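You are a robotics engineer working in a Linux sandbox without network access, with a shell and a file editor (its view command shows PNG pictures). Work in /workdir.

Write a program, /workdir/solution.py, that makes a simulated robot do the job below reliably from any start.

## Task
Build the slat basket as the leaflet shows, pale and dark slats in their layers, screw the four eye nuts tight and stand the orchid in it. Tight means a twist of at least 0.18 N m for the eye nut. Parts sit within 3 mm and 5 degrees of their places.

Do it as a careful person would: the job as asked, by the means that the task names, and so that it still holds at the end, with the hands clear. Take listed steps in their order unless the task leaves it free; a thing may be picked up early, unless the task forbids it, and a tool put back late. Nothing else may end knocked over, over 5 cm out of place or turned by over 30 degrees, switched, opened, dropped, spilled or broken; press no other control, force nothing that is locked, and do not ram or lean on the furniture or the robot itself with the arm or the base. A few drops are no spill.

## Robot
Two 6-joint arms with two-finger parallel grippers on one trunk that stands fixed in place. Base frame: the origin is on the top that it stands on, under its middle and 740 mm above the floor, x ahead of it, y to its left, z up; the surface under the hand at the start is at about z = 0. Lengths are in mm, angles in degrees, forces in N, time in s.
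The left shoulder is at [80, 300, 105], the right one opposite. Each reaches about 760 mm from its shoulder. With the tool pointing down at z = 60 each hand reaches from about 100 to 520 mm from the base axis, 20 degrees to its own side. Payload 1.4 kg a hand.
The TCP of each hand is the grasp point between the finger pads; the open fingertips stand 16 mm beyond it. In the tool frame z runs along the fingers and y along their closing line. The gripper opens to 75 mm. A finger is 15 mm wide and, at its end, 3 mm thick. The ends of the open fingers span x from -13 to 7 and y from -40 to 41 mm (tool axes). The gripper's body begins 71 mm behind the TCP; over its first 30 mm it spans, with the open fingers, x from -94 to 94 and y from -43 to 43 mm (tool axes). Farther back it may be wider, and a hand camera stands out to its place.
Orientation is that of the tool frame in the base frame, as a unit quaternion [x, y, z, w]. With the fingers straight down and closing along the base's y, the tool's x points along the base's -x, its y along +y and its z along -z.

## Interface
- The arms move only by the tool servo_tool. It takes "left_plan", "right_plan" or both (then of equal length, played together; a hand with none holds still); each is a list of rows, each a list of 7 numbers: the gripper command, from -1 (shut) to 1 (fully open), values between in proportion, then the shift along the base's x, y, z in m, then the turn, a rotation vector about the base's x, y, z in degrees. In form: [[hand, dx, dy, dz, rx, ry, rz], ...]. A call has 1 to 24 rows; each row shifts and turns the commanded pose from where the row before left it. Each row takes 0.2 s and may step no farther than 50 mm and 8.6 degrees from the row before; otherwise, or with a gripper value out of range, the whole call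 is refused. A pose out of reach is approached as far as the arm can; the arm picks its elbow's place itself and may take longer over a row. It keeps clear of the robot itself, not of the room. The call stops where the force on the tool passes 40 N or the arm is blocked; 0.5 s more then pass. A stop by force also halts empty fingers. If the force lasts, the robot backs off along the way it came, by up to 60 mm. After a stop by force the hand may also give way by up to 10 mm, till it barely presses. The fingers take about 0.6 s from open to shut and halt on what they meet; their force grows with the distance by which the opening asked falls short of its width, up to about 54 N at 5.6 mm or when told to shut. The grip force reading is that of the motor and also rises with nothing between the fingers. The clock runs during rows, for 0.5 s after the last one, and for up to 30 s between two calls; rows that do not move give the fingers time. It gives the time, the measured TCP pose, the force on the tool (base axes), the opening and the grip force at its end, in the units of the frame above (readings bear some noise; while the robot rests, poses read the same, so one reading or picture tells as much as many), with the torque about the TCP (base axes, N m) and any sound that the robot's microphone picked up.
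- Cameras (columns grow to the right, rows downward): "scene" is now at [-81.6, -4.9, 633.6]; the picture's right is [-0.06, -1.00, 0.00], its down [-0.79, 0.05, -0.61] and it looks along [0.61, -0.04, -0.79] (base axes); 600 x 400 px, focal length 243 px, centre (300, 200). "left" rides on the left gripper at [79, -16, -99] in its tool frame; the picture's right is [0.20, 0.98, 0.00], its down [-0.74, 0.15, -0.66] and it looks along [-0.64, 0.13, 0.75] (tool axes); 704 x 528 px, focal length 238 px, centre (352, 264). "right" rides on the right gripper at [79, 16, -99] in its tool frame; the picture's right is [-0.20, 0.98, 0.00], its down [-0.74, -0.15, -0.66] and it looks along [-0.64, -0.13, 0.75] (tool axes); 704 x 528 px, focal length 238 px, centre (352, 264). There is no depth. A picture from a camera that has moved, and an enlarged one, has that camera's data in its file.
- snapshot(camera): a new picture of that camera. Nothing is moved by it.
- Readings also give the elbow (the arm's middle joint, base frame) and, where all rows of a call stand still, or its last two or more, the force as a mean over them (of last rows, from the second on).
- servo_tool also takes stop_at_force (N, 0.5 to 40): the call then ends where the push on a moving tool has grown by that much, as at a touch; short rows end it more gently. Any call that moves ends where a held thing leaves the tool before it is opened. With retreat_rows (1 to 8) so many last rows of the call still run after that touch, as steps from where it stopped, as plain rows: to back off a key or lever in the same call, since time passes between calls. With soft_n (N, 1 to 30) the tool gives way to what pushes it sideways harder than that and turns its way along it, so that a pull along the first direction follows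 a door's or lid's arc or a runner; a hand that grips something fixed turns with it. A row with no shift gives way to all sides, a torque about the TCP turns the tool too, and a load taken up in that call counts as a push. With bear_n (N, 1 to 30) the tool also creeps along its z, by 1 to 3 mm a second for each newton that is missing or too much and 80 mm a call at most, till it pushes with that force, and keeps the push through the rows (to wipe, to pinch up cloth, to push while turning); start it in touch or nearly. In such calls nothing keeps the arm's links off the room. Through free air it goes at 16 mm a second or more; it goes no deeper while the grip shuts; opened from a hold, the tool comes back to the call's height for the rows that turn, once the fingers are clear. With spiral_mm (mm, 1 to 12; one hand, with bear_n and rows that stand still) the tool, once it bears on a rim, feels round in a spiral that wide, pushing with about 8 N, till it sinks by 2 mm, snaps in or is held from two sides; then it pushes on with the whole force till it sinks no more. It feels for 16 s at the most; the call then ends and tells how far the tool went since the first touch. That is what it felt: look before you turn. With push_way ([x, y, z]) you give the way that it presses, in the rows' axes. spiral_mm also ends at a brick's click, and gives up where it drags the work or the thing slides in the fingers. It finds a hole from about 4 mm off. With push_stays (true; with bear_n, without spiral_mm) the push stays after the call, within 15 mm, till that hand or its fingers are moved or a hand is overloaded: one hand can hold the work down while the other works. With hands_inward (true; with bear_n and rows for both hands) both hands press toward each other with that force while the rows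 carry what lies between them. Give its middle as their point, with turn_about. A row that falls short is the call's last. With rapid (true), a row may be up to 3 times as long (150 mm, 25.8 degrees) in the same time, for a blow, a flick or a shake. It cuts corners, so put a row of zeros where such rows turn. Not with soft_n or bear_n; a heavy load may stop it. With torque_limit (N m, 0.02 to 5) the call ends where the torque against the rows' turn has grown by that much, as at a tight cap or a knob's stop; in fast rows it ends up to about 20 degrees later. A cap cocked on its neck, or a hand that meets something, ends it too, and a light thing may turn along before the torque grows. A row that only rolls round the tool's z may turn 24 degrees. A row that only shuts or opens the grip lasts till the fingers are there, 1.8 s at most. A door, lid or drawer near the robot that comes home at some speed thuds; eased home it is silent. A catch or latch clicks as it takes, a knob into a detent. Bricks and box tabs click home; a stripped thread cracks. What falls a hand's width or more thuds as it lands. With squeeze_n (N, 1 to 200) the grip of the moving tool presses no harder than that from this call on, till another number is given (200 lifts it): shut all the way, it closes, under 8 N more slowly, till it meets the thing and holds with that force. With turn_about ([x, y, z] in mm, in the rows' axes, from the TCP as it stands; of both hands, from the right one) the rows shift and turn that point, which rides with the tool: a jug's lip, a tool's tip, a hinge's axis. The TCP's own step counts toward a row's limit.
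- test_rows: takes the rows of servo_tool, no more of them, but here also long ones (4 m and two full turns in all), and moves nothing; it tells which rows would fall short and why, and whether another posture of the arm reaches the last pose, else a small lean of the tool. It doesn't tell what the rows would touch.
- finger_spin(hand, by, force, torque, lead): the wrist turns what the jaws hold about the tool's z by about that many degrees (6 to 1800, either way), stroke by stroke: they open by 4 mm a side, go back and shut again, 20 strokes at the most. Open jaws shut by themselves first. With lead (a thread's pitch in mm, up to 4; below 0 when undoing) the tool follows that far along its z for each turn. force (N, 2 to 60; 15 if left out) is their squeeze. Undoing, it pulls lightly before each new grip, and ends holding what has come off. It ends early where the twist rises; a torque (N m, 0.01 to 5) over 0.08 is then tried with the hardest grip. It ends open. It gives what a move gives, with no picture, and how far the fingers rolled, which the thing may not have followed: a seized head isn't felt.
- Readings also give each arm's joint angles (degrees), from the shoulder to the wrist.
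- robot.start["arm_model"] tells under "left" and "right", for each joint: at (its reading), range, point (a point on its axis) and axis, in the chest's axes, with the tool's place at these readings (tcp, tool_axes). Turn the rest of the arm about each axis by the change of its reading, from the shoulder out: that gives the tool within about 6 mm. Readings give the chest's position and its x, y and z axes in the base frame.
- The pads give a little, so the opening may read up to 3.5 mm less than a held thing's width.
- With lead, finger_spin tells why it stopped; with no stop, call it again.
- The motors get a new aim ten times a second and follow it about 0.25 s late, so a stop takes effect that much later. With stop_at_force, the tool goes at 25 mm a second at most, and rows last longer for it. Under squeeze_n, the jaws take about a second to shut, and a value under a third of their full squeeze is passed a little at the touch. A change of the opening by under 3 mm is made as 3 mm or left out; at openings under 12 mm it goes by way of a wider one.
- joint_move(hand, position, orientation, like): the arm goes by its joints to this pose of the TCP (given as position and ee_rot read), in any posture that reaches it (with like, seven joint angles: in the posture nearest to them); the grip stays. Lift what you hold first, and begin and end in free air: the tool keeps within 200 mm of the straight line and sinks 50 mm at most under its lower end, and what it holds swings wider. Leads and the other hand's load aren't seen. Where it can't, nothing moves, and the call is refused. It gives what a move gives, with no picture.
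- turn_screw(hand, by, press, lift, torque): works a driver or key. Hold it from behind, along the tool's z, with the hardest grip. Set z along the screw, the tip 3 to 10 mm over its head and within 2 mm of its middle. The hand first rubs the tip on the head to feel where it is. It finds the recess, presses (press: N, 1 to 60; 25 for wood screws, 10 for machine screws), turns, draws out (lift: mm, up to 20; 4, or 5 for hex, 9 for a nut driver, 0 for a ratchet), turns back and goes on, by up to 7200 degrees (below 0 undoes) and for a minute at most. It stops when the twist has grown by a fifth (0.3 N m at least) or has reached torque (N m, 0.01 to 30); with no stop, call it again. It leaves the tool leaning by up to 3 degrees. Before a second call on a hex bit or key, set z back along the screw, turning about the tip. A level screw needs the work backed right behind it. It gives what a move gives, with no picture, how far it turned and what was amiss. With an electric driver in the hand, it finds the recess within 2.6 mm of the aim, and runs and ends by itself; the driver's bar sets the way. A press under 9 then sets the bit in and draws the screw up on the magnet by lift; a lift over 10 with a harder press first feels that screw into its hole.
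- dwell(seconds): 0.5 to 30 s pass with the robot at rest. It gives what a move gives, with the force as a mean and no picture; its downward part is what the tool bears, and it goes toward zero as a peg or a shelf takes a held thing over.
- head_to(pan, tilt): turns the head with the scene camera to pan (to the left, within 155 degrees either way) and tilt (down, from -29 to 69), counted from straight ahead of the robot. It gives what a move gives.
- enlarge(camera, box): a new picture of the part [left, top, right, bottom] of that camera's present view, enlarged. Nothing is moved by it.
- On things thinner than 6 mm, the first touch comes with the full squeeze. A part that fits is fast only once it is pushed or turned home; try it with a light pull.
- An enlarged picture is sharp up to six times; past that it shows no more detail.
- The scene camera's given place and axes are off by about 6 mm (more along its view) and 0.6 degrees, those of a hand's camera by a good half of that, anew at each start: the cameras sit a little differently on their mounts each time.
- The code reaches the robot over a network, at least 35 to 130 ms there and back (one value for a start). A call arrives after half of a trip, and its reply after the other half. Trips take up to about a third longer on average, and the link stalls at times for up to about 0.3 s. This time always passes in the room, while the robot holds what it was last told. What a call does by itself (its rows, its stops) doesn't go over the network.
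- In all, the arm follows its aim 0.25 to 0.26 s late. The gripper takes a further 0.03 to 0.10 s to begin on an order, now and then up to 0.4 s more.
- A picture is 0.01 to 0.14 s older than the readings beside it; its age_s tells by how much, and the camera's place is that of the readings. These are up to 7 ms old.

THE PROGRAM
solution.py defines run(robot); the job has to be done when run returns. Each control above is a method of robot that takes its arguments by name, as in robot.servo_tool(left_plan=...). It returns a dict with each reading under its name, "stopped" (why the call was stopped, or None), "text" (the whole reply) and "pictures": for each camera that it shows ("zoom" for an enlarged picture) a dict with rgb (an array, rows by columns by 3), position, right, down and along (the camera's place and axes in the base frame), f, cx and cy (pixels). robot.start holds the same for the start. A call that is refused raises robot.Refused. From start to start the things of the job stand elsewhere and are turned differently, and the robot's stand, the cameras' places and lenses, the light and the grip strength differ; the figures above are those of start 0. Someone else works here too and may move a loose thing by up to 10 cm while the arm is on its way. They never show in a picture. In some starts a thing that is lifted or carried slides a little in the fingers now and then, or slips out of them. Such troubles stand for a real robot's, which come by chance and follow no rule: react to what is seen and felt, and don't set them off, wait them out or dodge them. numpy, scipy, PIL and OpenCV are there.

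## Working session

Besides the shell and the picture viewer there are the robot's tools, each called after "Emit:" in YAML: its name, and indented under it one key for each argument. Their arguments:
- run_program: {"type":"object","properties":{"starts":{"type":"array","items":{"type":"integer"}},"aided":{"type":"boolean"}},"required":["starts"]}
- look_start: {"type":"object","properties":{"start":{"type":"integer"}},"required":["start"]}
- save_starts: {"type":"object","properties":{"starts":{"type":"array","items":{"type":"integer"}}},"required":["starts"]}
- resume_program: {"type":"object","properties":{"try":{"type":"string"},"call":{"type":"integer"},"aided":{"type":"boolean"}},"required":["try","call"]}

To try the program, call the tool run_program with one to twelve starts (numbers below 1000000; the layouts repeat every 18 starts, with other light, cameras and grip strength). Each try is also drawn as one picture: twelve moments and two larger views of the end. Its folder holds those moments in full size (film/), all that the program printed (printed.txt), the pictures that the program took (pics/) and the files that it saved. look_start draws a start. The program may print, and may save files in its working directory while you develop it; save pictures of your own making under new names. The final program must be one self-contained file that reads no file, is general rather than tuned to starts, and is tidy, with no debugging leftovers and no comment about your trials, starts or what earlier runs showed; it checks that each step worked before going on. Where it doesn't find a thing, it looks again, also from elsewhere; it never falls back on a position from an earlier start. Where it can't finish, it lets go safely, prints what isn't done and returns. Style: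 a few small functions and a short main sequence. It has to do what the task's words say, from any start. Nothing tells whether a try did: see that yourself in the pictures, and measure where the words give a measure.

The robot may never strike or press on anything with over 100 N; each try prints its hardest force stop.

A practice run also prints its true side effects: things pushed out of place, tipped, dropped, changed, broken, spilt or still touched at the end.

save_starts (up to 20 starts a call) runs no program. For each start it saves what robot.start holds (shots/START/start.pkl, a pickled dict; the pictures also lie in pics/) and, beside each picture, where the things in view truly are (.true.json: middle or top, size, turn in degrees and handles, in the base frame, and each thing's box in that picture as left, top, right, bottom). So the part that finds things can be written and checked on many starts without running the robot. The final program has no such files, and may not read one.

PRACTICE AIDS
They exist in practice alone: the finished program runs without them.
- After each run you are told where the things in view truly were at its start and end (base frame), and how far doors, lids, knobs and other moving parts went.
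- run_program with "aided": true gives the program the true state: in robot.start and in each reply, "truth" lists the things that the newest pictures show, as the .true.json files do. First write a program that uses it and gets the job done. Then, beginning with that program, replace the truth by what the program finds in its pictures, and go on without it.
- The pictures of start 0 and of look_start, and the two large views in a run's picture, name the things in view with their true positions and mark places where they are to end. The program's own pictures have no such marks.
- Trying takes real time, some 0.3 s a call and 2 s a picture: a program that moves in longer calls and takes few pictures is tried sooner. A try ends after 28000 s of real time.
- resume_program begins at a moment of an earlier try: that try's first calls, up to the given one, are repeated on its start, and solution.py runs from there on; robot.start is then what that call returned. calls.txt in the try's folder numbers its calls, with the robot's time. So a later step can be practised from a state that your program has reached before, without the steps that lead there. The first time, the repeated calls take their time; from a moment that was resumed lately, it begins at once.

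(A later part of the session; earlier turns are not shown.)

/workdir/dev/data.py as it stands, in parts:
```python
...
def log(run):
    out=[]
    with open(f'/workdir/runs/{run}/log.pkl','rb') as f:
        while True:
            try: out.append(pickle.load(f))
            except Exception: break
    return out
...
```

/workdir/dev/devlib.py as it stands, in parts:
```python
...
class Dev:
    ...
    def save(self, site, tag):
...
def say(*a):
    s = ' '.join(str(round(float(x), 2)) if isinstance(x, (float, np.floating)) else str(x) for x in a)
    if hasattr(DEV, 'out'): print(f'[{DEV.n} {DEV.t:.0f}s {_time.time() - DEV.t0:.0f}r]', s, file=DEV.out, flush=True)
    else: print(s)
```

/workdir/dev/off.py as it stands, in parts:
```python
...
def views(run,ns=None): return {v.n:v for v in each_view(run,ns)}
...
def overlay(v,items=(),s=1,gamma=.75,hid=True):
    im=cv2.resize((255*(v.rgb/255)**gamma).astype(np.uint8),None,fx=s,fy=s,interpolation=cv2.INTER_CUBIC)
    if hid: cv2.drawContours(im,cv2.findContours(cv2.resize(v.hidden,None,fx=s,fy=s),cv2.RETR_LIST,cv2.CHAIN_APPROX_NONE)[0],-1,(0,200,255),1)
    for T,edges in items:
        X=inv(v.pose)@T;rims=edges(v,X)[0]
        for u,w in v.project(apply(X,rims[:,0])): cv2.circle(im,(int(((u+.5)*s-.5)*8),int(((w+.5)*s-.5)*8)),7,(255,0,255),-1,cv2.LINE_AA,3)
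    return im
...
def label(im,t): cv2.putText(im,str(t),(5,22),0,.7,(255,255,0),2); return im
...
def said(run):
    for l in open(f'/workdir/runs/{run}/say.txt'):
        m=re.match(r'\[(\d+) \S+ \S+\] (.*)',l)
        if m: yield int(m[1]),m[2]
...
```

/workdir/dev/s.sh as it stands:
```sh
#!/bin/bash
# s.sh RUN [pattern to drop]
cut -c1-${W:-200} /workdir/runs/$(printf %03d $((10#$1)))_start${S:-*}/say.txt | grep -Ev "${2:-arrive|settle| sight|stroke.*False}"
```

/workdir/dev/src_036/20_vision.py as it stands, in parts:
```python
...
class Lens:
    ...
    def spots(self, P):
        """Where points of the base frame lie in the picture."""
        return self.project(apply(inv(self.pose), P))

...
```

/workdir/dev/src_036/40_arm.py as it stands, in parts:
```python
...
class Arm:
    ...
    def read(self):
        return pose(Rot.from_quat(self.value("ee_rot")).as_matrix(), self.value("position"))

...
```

View /tmp/a.png

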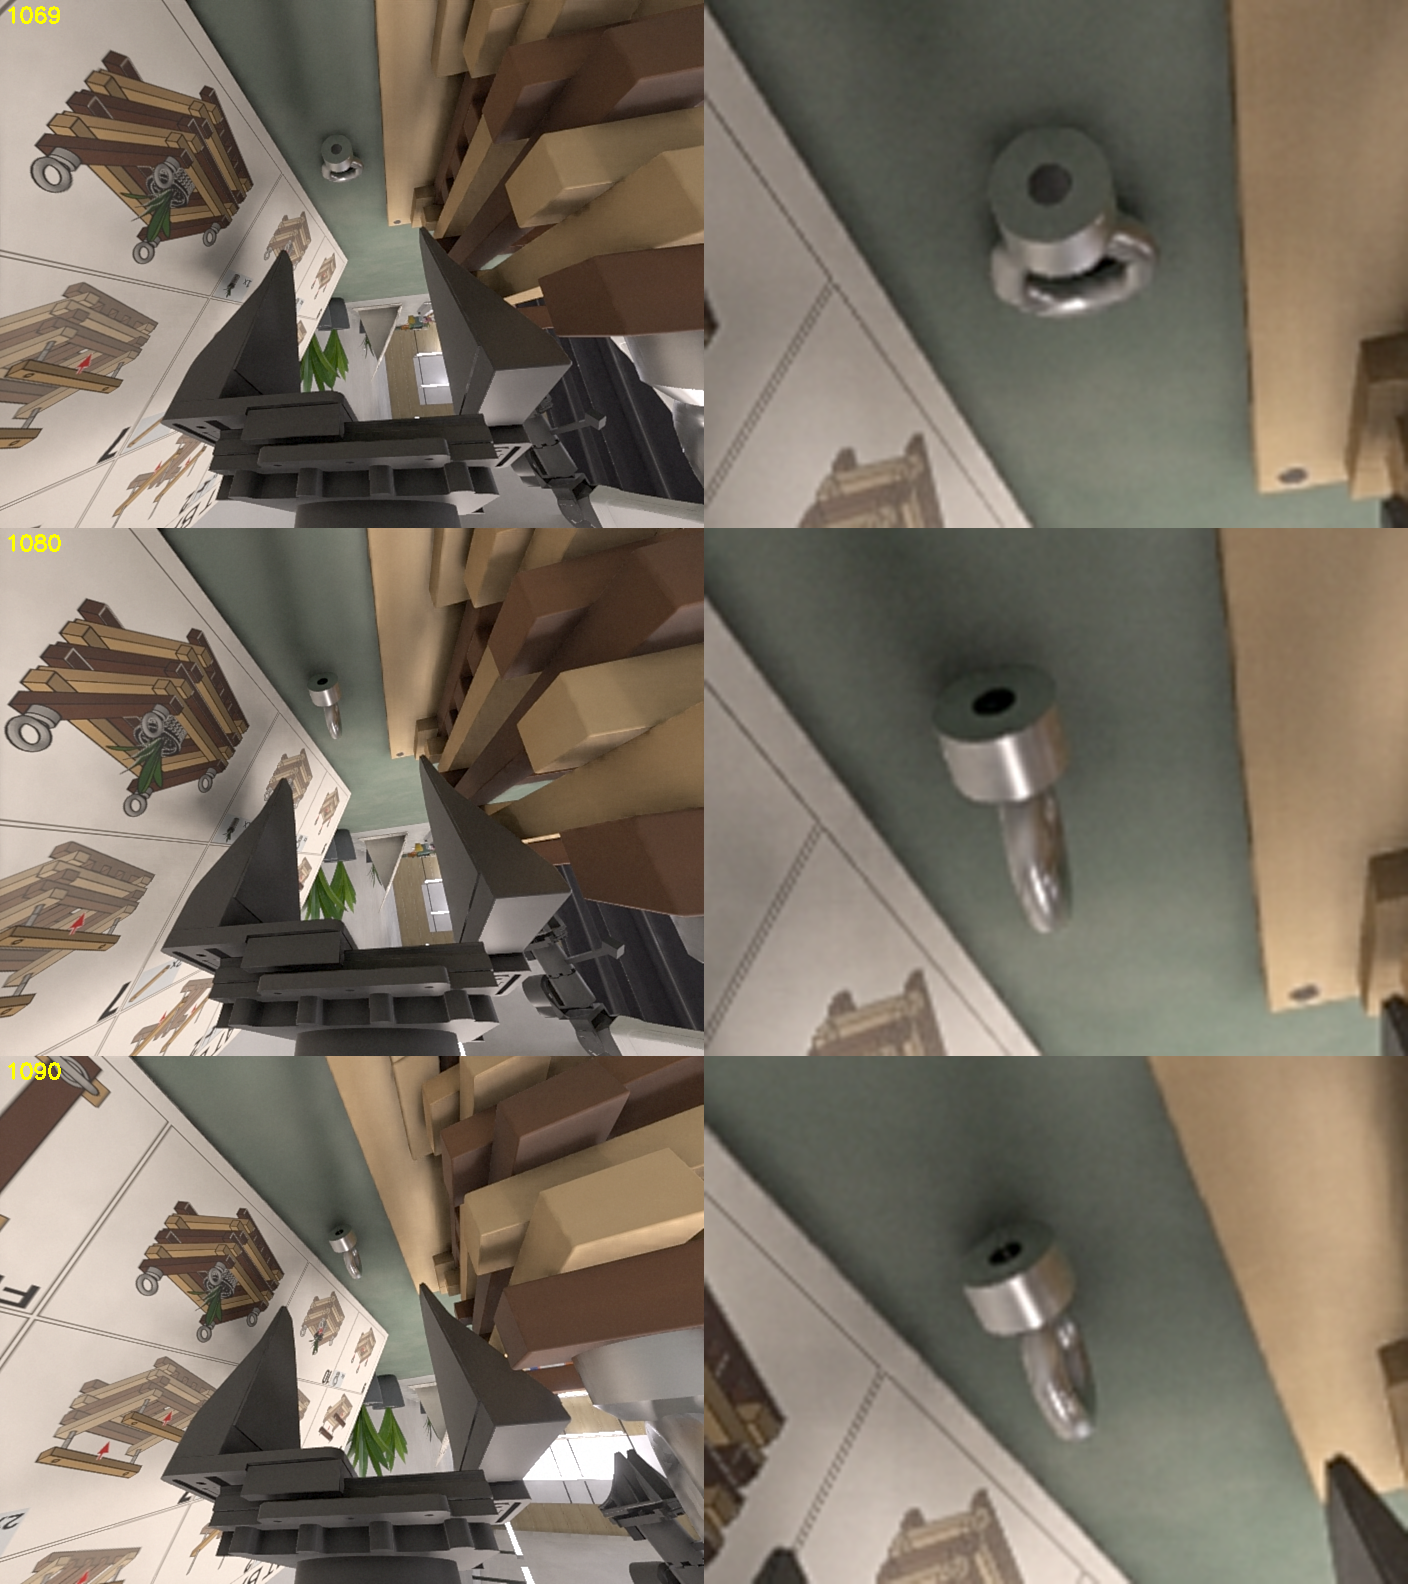

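```bash
cd /workdir/dev; cat > /tmp/a.py <<'E'
import sys; sys.path.insert(0,'/workdir/dev'); from off import *
for run in sorted(os.path.basename(d) for d in glob.glob('/workdir/runs/03[2-6]_*')):
    if not os.path.exists(f'/workdir/runs/{run}/say.txt'): continue
    S=list(said(run)); picks=sum(l.startswith(' pick') for n,l in S)
    drops=[(n,l) for n,l in S if l.startswith('TROUBLE') and ('left the tool' in l or 'slipped' in l)]
    out=[]
    if drops:
        L={n:(name,kw,r) for n,name,kw,r in log(run) if not name.startswith('note')}
    for n,l in drops:
        mv=[x for m,x in S if m<=n and (x.startswith('move') or x.startswith('walled'))][-1]; pn=[m for m,x in S if m<=n and x.startswith(' pick')][-1]
        k=sum(x.startswith(' pick') for m,x in S if m<=n)
        hand=[x for m,x in S if m==pn and x.startswith(' pick')][0].split()[1]
        r=L[n][2]; p=np.array(r[hand+'_position']); p0=np.array(L[pn][2][hand+'_position'])
        out.append(f'    pick#{k} call {n} {mv[:22]} dt {r["time"]-L[pn][2]["time"]:.1f} from {p0.round()} at {p.round()} moved {np.linalg.norm(p-p0):.0f} jigdist {np.abs(p[:2]-[379,-106]).max():.0f}')
    print(run,'picks',picks); print('\n'.join(out)) if out else 0
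E
python3 /tmp/a.py
```

```text
032_start19 picks 23
032_start20 picks 16
032_start21 picks 11
032_start22 picks 19
032_start23 picks 8
032_start24 picks 6
034_start25 picks 1
034_start26 picks 8
034_start27 picks 1
034_start28 picks 1
034_start29 picks 1
034_start30 picks 1
034_start31 picks 1
034_start32 picks 1
034_start33 picks 1
034_start34 picks 1
035_start35 picks 1
035_start37 picks 1
035_start40 picks 1
035_start43 picks 3
035_start47 picks 1
035_start48 picks 3
035_start49 picks 2
036_start50 picks 39
    pick#16 call 497 move dark slat right 3 dt 7.6 from [ 451. -314.   20.] at [ 378. -386.   62.] moved 111 jigdist 280
    pick#23 call 904 move eye nut right 0.6 dt 11.9 from [199. -37.  12.] at [ 366. -335.  123.] moved 359 jigdist 229
    pick#39 call 1628 move orchid right 1.83 dt 2.6 from [ 549. -381.   66.] at [ 535. -379.   95.] moved 32 jigdist 273
036_start51 picks 30
036_start52 picks 25
036_start53 picks 25
036_start54 picks 27
036_start61 picks 30
    pick#17 call 587 move eye nut right 2.2 dt 3.1 from [ 532. -111.   11.] at [ 521. -115.   60.] moved 50 jigdist 142
    pick#25 call 984 move eye nut left 0.75 dt 2.2 from [233.  24.  32.] at [223.  31.  70.] moved 40 jigdist 156
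036_start62 picks 26
    pick#12 call 417 move pale slat left 4. dt 4.3 from [399. 471.  20.] at [466. 355.  91.] moved 152 jigdist 461
036_start63 picks 25
036_start64 picks 27
036_start65 picks 25
036_start66 picks 27
    pick#16 call 624 move dark slat right 1 dt 4.5 from [ 287. -312.   20.] at [ 297. -293.   79.] moved 63 jigdist 187
    pick#27 call 1266 move eye nut right 0.5 dt 9.3 from [ 346. -390.   13.] at [ 366. -322.   64.] moved 87 jigdist 216
036_start67 picks 34
```

```bash
cd /workdir/dev; cat > /tmp/a.py <<'E'
import sys; sys.path.insert(0,'/workdir/dev'); from off import *
L=log('036_start62')
for n,name,kw,r in L:
    if n in (1069,) and 'truth' in r: print(n,name,type(r['truth'])); print(json.dumps(r['truth'],default=str)[:3000])
E
python3 /tmp/a.py; cat data.py
```

```text
1069 snapshot <class 'list'>
[{"name": "pale slat", "centre": [378.0, -168.0, 30.0], "size": [160.0, 18.0, 14.0], "yaw": -1.0, "tilt": 0, "foot_top_z": [23.0, 37.0]}, {"name": "pale slat", "centre": [380.0, -43.0, 30.0], "size": [160.0, 18.0, 14.0], "yaw": -1.0, "tilt": 0, "foot_top_z": [23.0, 37.0]}, {"name": "pale slat", "centre": [441.0, -107.0, 44.0], "size": [160.0, 18.0, 14.0], "yaw": -91.0, "tilt": 0, "foot_top_z": [37.0, 51.0]}, {"name": "pale slat", "centre": [316.0, -104.0, 44.0], "size": [160.0, 18.0, 14.0], "yaw": 89.0, "tilt": 0, "foot_top_z": [37.0, 51.0]}, {"name": "dark slat", "centre": [379.0, -44.0, 114.0], "size": [160.0, 18.0, 14.0], "yaw": 179.0, "tilt": 0, "foot_top_z": [107.0, 121.0]}, {"name": "dark slat", "centre": [378.0, -168.0, 114.0], "size": [160.0, 18.0, 14.0], "yaw": -1.0, "tilt": 0, "foot_top_z": [107.0, 121.0]}, {"name": "dark slat", "centre": [379.0, -43.0, 58.0], "size": [160.0, 18.0, 14.0], "yaw": -1.0, "tilt": 0, "foot_top_z": [51.0, 65.0]},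 {"name": "dark slat", "centre": [316.0, -105.0, 72.0], "size": [160.0, 18.0, 14.0], "yaw": 90.0, "tilt": 0, "foot_top_z": [65.0, 79.0]}, {"name": "pale slat", "centre": [317.0, -105.0, 100.0], "size": [160.0, 18.0, 14.0], "yaw": -91.0, "tilt": 0, "foot_top_z": [93.0, 107.0]}, {"name": "pale slat", "centre": [440.0, -106.0, 100.0], "size": [160.0, 18.0, 14.0], "yaw": 89.0, "tilt": 0, "foot_top_z": [93.0, 107.0]}, {"name": "pale slat", "centre": [378.0, -168.0, 86.0], "size": [160.0, 18.0, 14.0], "yaw": 179.0, "tilt": 0, "foot_top_z": [79.0, 93.0]}, {"name": "pale slat", "centre": [380.0, -43.0, 86.0], "size": [160.0, 18.0, 14.0], "yaw": -1.0, "tilt": 0, "foot_top_z": [79.0, 93.0]}, {"name": "dark slat", "centre": [378.0, -168.0, 58.0], "size": [160.0, 18.0, 14.0], "yaw": -1.0, "tilt": 0, "foot_top_z": [51.0, 65.0]}, {"name": "dark slat", "centre": [440.0, -107.0, 72.0], "size": [160.0, 18.0, 14.0], "yaw": -91.0, "tilt": 0, "foot_top_z": [65.0, 79.0]}, {"name": "basket orchid", "centre": [216.0, -581.0, 72.0], "size": [79.0, 52.0, 144.0], "yaw": -156.0, "tilt": 0, "foot_top_z": [0.0, 144.0]}, {"name": "eye nut", "centre": [315.0, -166.0, 140.0], "size": [28.0, 18.0, 39.0], "yaw": 22.0, "tilt": 0, "foot_top_z": [121.0, 159.0]}]
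import pickle,glob,os,numpy as np
from PIL import Image
np.set_printoptions(precision=2,suppress=True,linewidth=200)
def log(run):
    out=[]
    with open(f'/workdir/runs/{run}/log.pkl','rb') as f:
        while True:
            try: out.append(pickle.load(f))
            except Exception: break
    return out
def pics(run):
    "yield (n, camera, picture dict, last readings)"
    last=None
    fs=sorted(glob.glob(f'/workdir/runs/{run}/pics/*.png'),key=lambda f:int(os.path.basename(f).split('_')[0]))
    byc={c:[f for f in fs if f.endswith(c+'.png')] for c in ('left','right','scene','zoom')}
    for n,name,kw,r in log(run):
        if 'left_position' in r: last=r
        for c,p in r.get('pictures',{}).items():
            f=byc[c].pop(0) if byc[c] else ''
            if os.path.exists(f):
                p=dict(p);p['file']=f
                yield n,kw.get('camera',c),c=='zoom',p,last
def rgb(p):
    p['rgb']=np.array(Image.open(p['file']).convert('RGB'));return p
```

```bash
cd /workdir/dev; for s in 50 51 52 53 54 61 62 63 64 65 66 67; do echo "== $s"; python3 - <<E
import re
prev=None
L=open('/workdir/runs/036_start$s/say.txt').read().split('\n')
for a,b in zip(L,L[1:]):
    if '  seen' in a and 'confirm' not in b: print(a[:200])
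    m=re.search(r'confirm (\S+) \[([^\]]*)\]',a)
    if m and max(abs(float(x)) for x in m[2].split()[:2])>7: print(a[:120])
    m=re.search(r' pick (\S+) \[([^\]]*)\] (\S+)',a)
    if m and min(abs(float(m[3])-w) for w in (17.2,27,18,39.5,5.4,50.5))>1.2 : print(a[:120])
E
done 2>&1 | grep -v "eye ^', \[53[23]" | head -80
```

```text
== 50
[186 311s 503r]  confirm 0.97 [-10.56   0.09   1.18] 7.93 0.14
[275 543s 936r]  confirm 0.99 [ -5.44 -14.7   -1.46] 6.29 0.21
[410 874s 1432r]   seen [('pale', [184.0, 27.0], 0.75)]
[412 876s 1435r]   seen [('pale', [173.0, 50.0], 0.82)]
[484 1071s 1833r]  confirm 0.96 [  3.12 -13.67   0.93] 7.32 inf
[887 1953s 2759r]  pick left [ 0.07  1.01 -0.16] 29.0
[967 2137s 2926r]   seen [('orch', [562.0, -381.0], 0.83)]
[1156 2572s 3404r]   seen [('orch', [562.0, -381.0], 0.83)]
[1158 2580s 3419r]   seen [('orch', [562.0, -381.0], 0.83)]
[1160 2588s 3435r]   seen [('orch', [562.0, -381.0], 0.82)]
[1162 2598s 3453r]   seen [('orch', [562.0, -381.0], 0.82)]
[1223 2730s 3622r]  confirm 0.53 [-3.17 17.26  0.  ] 5.3 0.09
[1230 2743s 3627r]  pick right [-1.1  -0.7  -0.32] 0.0
[1235 2757s 3642r]   seen [('orch', [561.0, -383.0], 0.82)]
[1237 2767s 3666r]   seen [('orch', [561.0, -384.0], 0.83)]
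[1239 2780s 3684r]   seen [('orch', [561.0, -383.0], 0.87)]
[1241 2791s 3703r]   seen [('orch', [561.0, -383.0], 0.85)]
[1243 2800s 3720r]   seen [('orch', [561.0, -383.0], 0.85)]
[1245 2811s 3742r]   seen [('orch', [561.0, -383.0], 0.81)]
[1247 2821s 3757r]   seen [('orch', [561.0, -383.0], 0.87)]
[1249 2829s 3768r]   seen [('orch', [561.0, -383.0], 0.87)]
[1251 2840s 3781r]   seen [('orch', [561.0, -383.0], 0.86)]
[1253 2847s 3791r]   seen [('orch', [561.0, -383.0], 0.82)]
[1255 2859s 3806r]   seen [('orch', [561.0, -383.0], 0.81)]
[1316 2986s 3928r]  confirm 0.49 [-4.48 10.07  0.  ] 5.3 0.07
[1341 3039s 3963r]  pick right [-0.19 -0.5   0.61] 0.0
[1346 3053s 3978r]   seen []
[1407 3183s 4118r]  confirm 0.49 [-4.97  9.41  0.  ] 5.3 0.07
[1438 3248s 4168r]   seen [('orch', [563.0, -383.0], 0.82)]
[1455 3288s 4202r]  pick right [ 0.44 -0.82  0.96] 0.0
[1460 3301s 4216r]   seen [('orch', [561.0, -383.0], 0.84), ('eye ', [557.0, -557.0], 0.75)]
[1861 3989s 4813r]   seen []
[1863 3992s 4816r]   seen []
[1865 3994s 4819r]   seen []
[1867 3997s 4821r]   seen []
[1869 4000s 4824r]   seen []
[1871 4004s 4827r]   seen []
[1873 4007s 4830r]   seen []
[1875 4012s 4834r]   seen []
[1877 4017s 4838r]   seen []
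[1879 4021s 4841r]   seen []
[1881 4026s 4845r]   seen []
[1883 4028s 4848r]   seen []
[1943 4116s 4905r]   seen []
[1945 4122s 4910r]   seen []
[1948 4130s 4915r]   seen []
[1950 4136s 4918r]   seen []
== 51
[143 221s 390r]   seen [('pale', [148.0, -39.0], 0.95)]
[210 397s 734r]  confirm 0.97 [-20.11  -2.7   -0.44] 6.57 0.13
[669 1505s 2445r]  pick right [-0.56  0.69  0.95] 28.3
[851 1920s 2823r]  pick right [-0.47 -0.29  0.91] 29.0
[1017 2313s 3234r]   seen [('orch', [467.0, -532.0], 0.63)]
[1026 2333s 3247r]  pick right [-0.36 -0.26  0.06] 28.8
== 52
[371 764s 1363r]   seen [('pale', [368.0, 169.0], 0.54)]
== 53
[142 211s 374r]   seen [('pale', [173.0, 64.0], 0.91), ('pale', [289.0, 89.0], 0.39)]
[434 959s 1668r]  confirm 0.95 [-12.98  -4.65  -1.59] 7.86 inf
[500 1122s 1945r]  confirm 0.85 [16.5   1.45 -1.22] 5.83 1.63
[528 1175s 1987r]  pick right [ 0.31 -0.8   0.87] 29.1
== 54
[206 378s 556r]  confirm 0.82 [-11.07  -4.09  -0.66] 6.51 0.16
[446 968s 1636r]  confirm 0.98 [ 8.75  4.95 -1.69] 7.28 0.01
[995 2195s 3065r]  pick right [ 0.33 -0.5  -0.4 ] 29.1
== 61
[969 2184s 2900r]  pick right [-0.22  0.39 -3.17] 29.1
== 62
[925 1975s 2751r]  pick right [-0.55  0.09 -1.84] 29.2
[1090 2532s 3430r]   seen []
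== 63
[233 467s 848r]   seen [('dark', [296.0, -251.0], 0.89), ('dark', [275.0, -306.0], 0.77), ('eye ', [406.0, -227.0], 0.62), ('dark', [250.0, -355.0], 0.35)]
[768 1745s 2592r]  pick right [-0.23  0.37  0.79] 29.0
== 64
[184 316s 521r]   seen [('pale', [357.0, 151.0], 0.47)]
[323 664s 1198r]  confirm 0.91 [-13.08 -13.    -1.82] 6.43 0.24
[475 1045s 1846r]  confirm 0.96 [-17.34   1.23  -1.14] 6.19 inf
[641 1403s 2184r]  pick right [ 0.31 -0.42  0.22] 29.1
[980 2208s 2964r]  pick right [ 1.02 -0.39  1.08] 29.1
```

```bash
cd /workdir/dev; S=50 W=180 ./s.sh 36 "arrive|settle| sight|stroke|step|touch|File|^ " | awk -F'[][ ]' '$2>=880 && $2<=1500' | head -90
```

```text
[882 1943s 2755r]   seen [('eye ', [485.0, 30.0], 0.71)]
[882 1943s 2755r]  confirm 0.74 [-1.83 -1.87  0.  ] 5.3 0.11
[887 1953s 2759r]  pick left [ 0.07  1.01 -0.16] 29.0
[893 1970s 2770r] move eye nut right 0.62 [202.71 -23.5 ] [ 366.98 -308.03   25.  ] [0.   3.18] 45.0 27.0 True
[897 1982s 2775r]   seen [('eye ', [203.0, -23.0], 0.74)]
[897 1982s 2775r]  confirm 1.0 [-0.12  0.8   0.  ] 5.3 0.1
[901 1989s 2778r]  pick right [-0.5   0.49  0.1 ] 27.2
[904 2001s 2787r] stop right stopped in row 13 (right hand): the held thing left the tool; the commanded pose is now the measured one
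[904 2001s 2787r] TROUBLE the right arm was stopped: stopped in row 13 (right hand): the held thing left the tool; the commanded pose is now the measured one Traceback (most recent
[904 2001s 2787r] saved trouble 904
[963 2114s 2916r] move eye nut right 5.49 [ 599.91 -526.79] [ 392.01 -356.26    5.3 ] [ 2.65 -7.02] 40.0 27.0 False
[967 2137s 2926r]   seen [('orch', [562.0, -381.0], 0.83)]
[967 2137s 2937r] move eye nut right 5.45 [ 537.55 -183.92] [ 366.98 -308.03    5.3 ] [ 0.76 -3.97] 18.0 27.0 False
[970 2154s 2945r]   seen [('eye ', [540.0, -184.0], 0.68)]
[970 2154s 2945r]  confirm 0.71 [ 2.5  -0.16  0.  ] 5.3 inf
[970 2154s 2956r] move eye nut right 6.21 [ 540.06 -184.08] [ 362.46 -351.05    5.3 ] [ 1.37 -5.02] 25.0 27.0 False
[972 2167s 2963r]   seen [('eye ', [540.0, -186.0], 0.67)]
[972 2167s 2963r]  confirm 0.71 [-0.14 -1.82  0.  ] 5.3 4.81
[977 2177s 2967r]  pick right [ 0.77 -0.1   0.88] 27.5
[984 2199s 2982r] move eye nut right 0.75 [ 362.46 -351.05] [ 366.98 -308.03   25.  ] [0.   3.18] 45.0 27.0 True
[988 2210s 2988r]   seen [('eye ', [363.0, -346.0], 0.73)]
[988 2210s 2988r]  confirm 1.0 [0.37 4.59 0.  ] 5.3 0.16
[993 2220s 2992r]  pick right [-0.86 -0.7   0.1 ] 27.0
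[1001 2239s 3007r] move eye nut right 0.52 [ 366.98 -308.03] [ 448.6  -164.18  153.8 ] [-3.77 11.18] 28.0 5.4 True
[1005 2249s 3011r]   seen [('orch', [560.0, -381.0], 0.93), ('eye ^', [365.0, -306.0], 0.75)]
[1005 2249s 3011r]  confirm 1.0 [-2.17  2.28  0.  ] 25.0 0.01
[1009 2256s 3015r]  pick right [ 0.45 -0.28  1.57] 5.6
[1011 2259s 3018r]  held 1.0 40 [ 1.05 -0.17 -0.11 -0.36  0.59  0.  ]
[1013 2265s 3024r]  held 0.78 40 [-2.07  0.35  1.4  -0.66 -0.69  0.  ]
[1051 2337s 3116r]  held 0.85 40 [ 1.83 -0.11 -1.37  0.57  1.03  0.  ]
[1140 2542s 3358r] stop right stopped in row 7 (right hand): the torque grew by the amount asked; the commanded pose is now the measured one
[1151 2553s 3378r]  tight 2067.79 0.49
[1153 2556s 3379r] DONE screw on eye nut 3
[1153 2556s 3379r] saved 17 1153
[1153 2556s 3396r] move eye nut right 7.19 [ 599.91 -526.79] [ 392.01 -356.26    5.3 ] [ 2.65 -7.02] 40.0 27.0 False
[1156 2572s 3404r]   seen [('orch', [562.0, -381.0], 0.83)]
[1156 2572s 3416r] move eye nut right 6.39 [ 599.91 -526.79] [ 392.01 -356.26    5.3 ] [ 2.65 -7.02] 40.0 27.0 False
[1158 2580s 3419r]   seen [('orch', [562.0, -381.0], 0.83)]
[1158 2580s 3431r] move eye nut right 7.08 [ 599.91 -526.79] [ 392.01 -356.26    5.3 ] [ 2.65 -7.02] 40.0 27.0 False
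[1160 2588s 3435r]   seen [('orch', [562.0, -381.0], 0.82)]
[1160 2588s 3448r] move eye nut right 8.68 [ 599.91 -526.79] [ 392.01 -356.26    5.3 ] [ 2.65 -7.02] 40.0 27.0 False
[1162 2598s 3453r]   seen [('orch', [562.0, -381.0], 0.82)]
[1162 2598s 3453r] TROUBLE no eye nut was found Traceback (most recent call last):
[1162 2598s 3453r] saved trouble 1162
[1220 2711s 3615r] move eye nut right 5.38 [ 601.55 -537.31] [ 392.01 -356.26    5.3 ] [ 2.65 -7.02] 40.0 27.0 False
[1223 2730s 3622r]   seen [('eye ', [598.0, -520.0], 0.45)]
[1223 2730s 3622r]  confirm 0.53 [-3.17 17.26  0.  ] 5.3 0.09
[1230 2743s 3627r]  pick right [-1.1  -0.7  -0.32] 0.0
[1232 2747s 3637r] move eye nut right 6.86 [ 598.38 -520.05] [ 392.01 -356.26    5.3 ] [ 2.65 -7.02] 40.0 27.0 False
[1235 2757s 3642r]   seen [('orch', [561.0, -383.0], 0.82)]
[1235 2757s 3657r] move eye nut right 8.9 [ 598.38 -520.05] [ 392.01 -356.26    5.3 ] [ 2.65 -7.02] 40.0 27.0 False
[1237 2767s 3666r]   seen [('orch', [561.0, -384.0], 0.83)]
[1237 2767s 3679r] move eye nut right 9.57 [ 598.38 -520.05] [ 392.01 -356.26    5.3 ] [ 2.65 -7.02] 40.0 27.0 False
[1239 2780s 3684r]   seen [('orch', [561.0, -383.0], 0.87)]
[1239 2780s 3698r] move eye nut right 10.13 [ 598.38 -520.05] [ 392.01 -356.26    5.3 ] [ 2.65 -7.02] 40.0 27.0 False
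[1241 2791s 3703r]   seen [('orch', [561.0, -383.0], 0.85)]
[1241 2791s 3717r] move eye nut right 8.9 [ 598.38 -520.05] [ 392.01 -356.26    5.3 ] [ 2.65 -7.02] 40.0 27.0 False
[1243 2800s 3720r]   seen [('orch', [561.0, -383.0], 0.85)]
[1243 2800s 3737r] move eye nut right 11.23 [ 598.38 -520.05] [ 392.01 -356.26    5.3 ] [ 2.65 -7.02] 40.0 27.0 False
[1245 2811s 3742r]   seen [('orch', [561.0, -383.0], 0.81)]
[1245 2811s 3754r] move eye nut right 10.61 [ 598.38 -520.05] [ 392.01 -356.26    5.3 ] [ 2.65 -7.02] 40.0 27.0 False
[1247 2821s 3757r]   seen [('orch', [561.0, -383.0], 0.87)]
[1247 2821s 3764r] move eye nut right 10.65 [ 598.38 -520.05] [ 392.01 -356.26    5.3 ] [ 2.65 -7.02] 40.0 27.0 False
[1249 2829s 3768r]   seen [('orch', [561.0, -383.0], 0.87)]
[1249 2829s 3778r] move eye nut right 11.55 [ 598.38 -520.05] [ 392.01 -356.26    5.3 ] [ 2.65 -7.02] 40.0 27.0 False
[1251 2840s 3781r]   seen [('orch', [561.0, -383.0], 0.86)]
[1251 2840s 3788r] move eye nut right 11.49 [ 598.38 -520.05] [ 392.01 -356.26    5.3 ] [ 2.65 -7.02] 40.0 27.0 False
[1253 2847s 3791r]   seen [('orch', [561.0, -383.0], 0.82)]
[1253 2847s 3802r] move eye nut right 13.82 [ 598.38 -520.05] [ 392.01 -356.26    5.3 ] [ 2.65 -7.02] 40.0 27.0 False
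[1255 2859s 3806r]   seen [('orch', [561.0, -383.0], 0.81)]
[1255 2859s 3806r] TROUBLE no eye nut could be fetched Traceback (most recent call last):
[1255 2859s 3806r] saved trouble 1255
[1313 2973s 3923r] move eye nut right 3.68 [ 586.5  -534.04] [ 362.46 -351.05    5.3 ] [ 1.98 -6.  ] 32.0 27.0 False
[1316 2986s 3928r]   seen [('eye ', [582.0, -524.0], 0.49)]
[1316 2986s 3928r]  confirm 0.49 [-4.48 10.07  0.  ] 5.3 0.07
[1321 2995s 3932r]  pick right [ 0.12  0.64 -0.43] 17.8
[1323 3000s 3939r] move eye nut right 5.63 [ 582.01 -523.97] [ 362.46 -351.05    5.3 ] [ 1.98 -6.  ] 32.0 27.0 False
[1326 3006s 3941r]   seen [('eye ', [584.0, -522.0], 0.5), ('orch', [577.0, -376.0], 0.33)]
[1326 3006s 3941r]  confirm 0.5 [1.95 1.61 0.  ] 5.3 1.42
[1331 3016s 3945r]  pick right [-0.63  0.19 -0.59] 17.6
[1333 3020s 3955r] move eye nut right 7.43 [ 583.96 -522.36] [ 392.01 -356.26    5.3 ] [ 2.65 -7.02] 40.0 27.0 False
[1336 3029s 3959r]   seen [('orch', [584.0, -372.0], 0.64), ('eye ', [589.0, -525.0], 0.46)]
[1336 3029s 3959r]  confirm 0.5 [ 4.87 -2.73  0.  ] 5.3 2.31
[1341 3039s 3963r]  pick right [-0.19 -0.5   0.61] 0.0
[1343 3044s 3973r] move eye nut right 8.43 [ 588.84 -525.09] [ 362.46 -351.05    5.3 ] [ 1.98 -6.  ] 32.0 27.0 False
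[1346 3053s 3978r]   seen []
[1346 3053s 3978r] TROUBLE no eye nut was found Traceback (most recent call last):
[1346 3053s 3978r] saved trouble 1346
[1404 3167s 4110r] move eye nut right 3.68 [ 579.33 -529.61] [ 362.46 -351.05    5.3 ] [ 1.98 -6.  ] 32.0 27.0 False
[1407 3183s 4118r]   seen [('orch', [572.0, -378.0], 0.52), ('eye ', [574.0, -520.0], 0.49)]
```

```bash
cd /workdir/dev; cat > /tmp/a.py <<'E'
import sys; sys.path.insert(0,'/workdir/dev'); from off import *
V=views('036_start50',[967,1223,1316,1326,1407,1460])
ims=[]
for n,v in V.items():
    u=v.spots(np.array([[588,-528,8.]]))[0].astype(int)
    im=overlay(v,hid=False)
    x0,y0=max(u[0]-88,0),max(u[1]-66,0)
    ims.append(label(cv2.resize(im[y0:y0+132,x0:x0+176],(528,396),interpolation=cv2.INTER_CUBIC),n))
Image.fromarray(np.vstack([np.hstack(ims[i:i+3]) for i in range(0,len(ims),3)])).save('/tmp/a.png')
E
python3 /tmp/a.py
```

```text
(no output)
```

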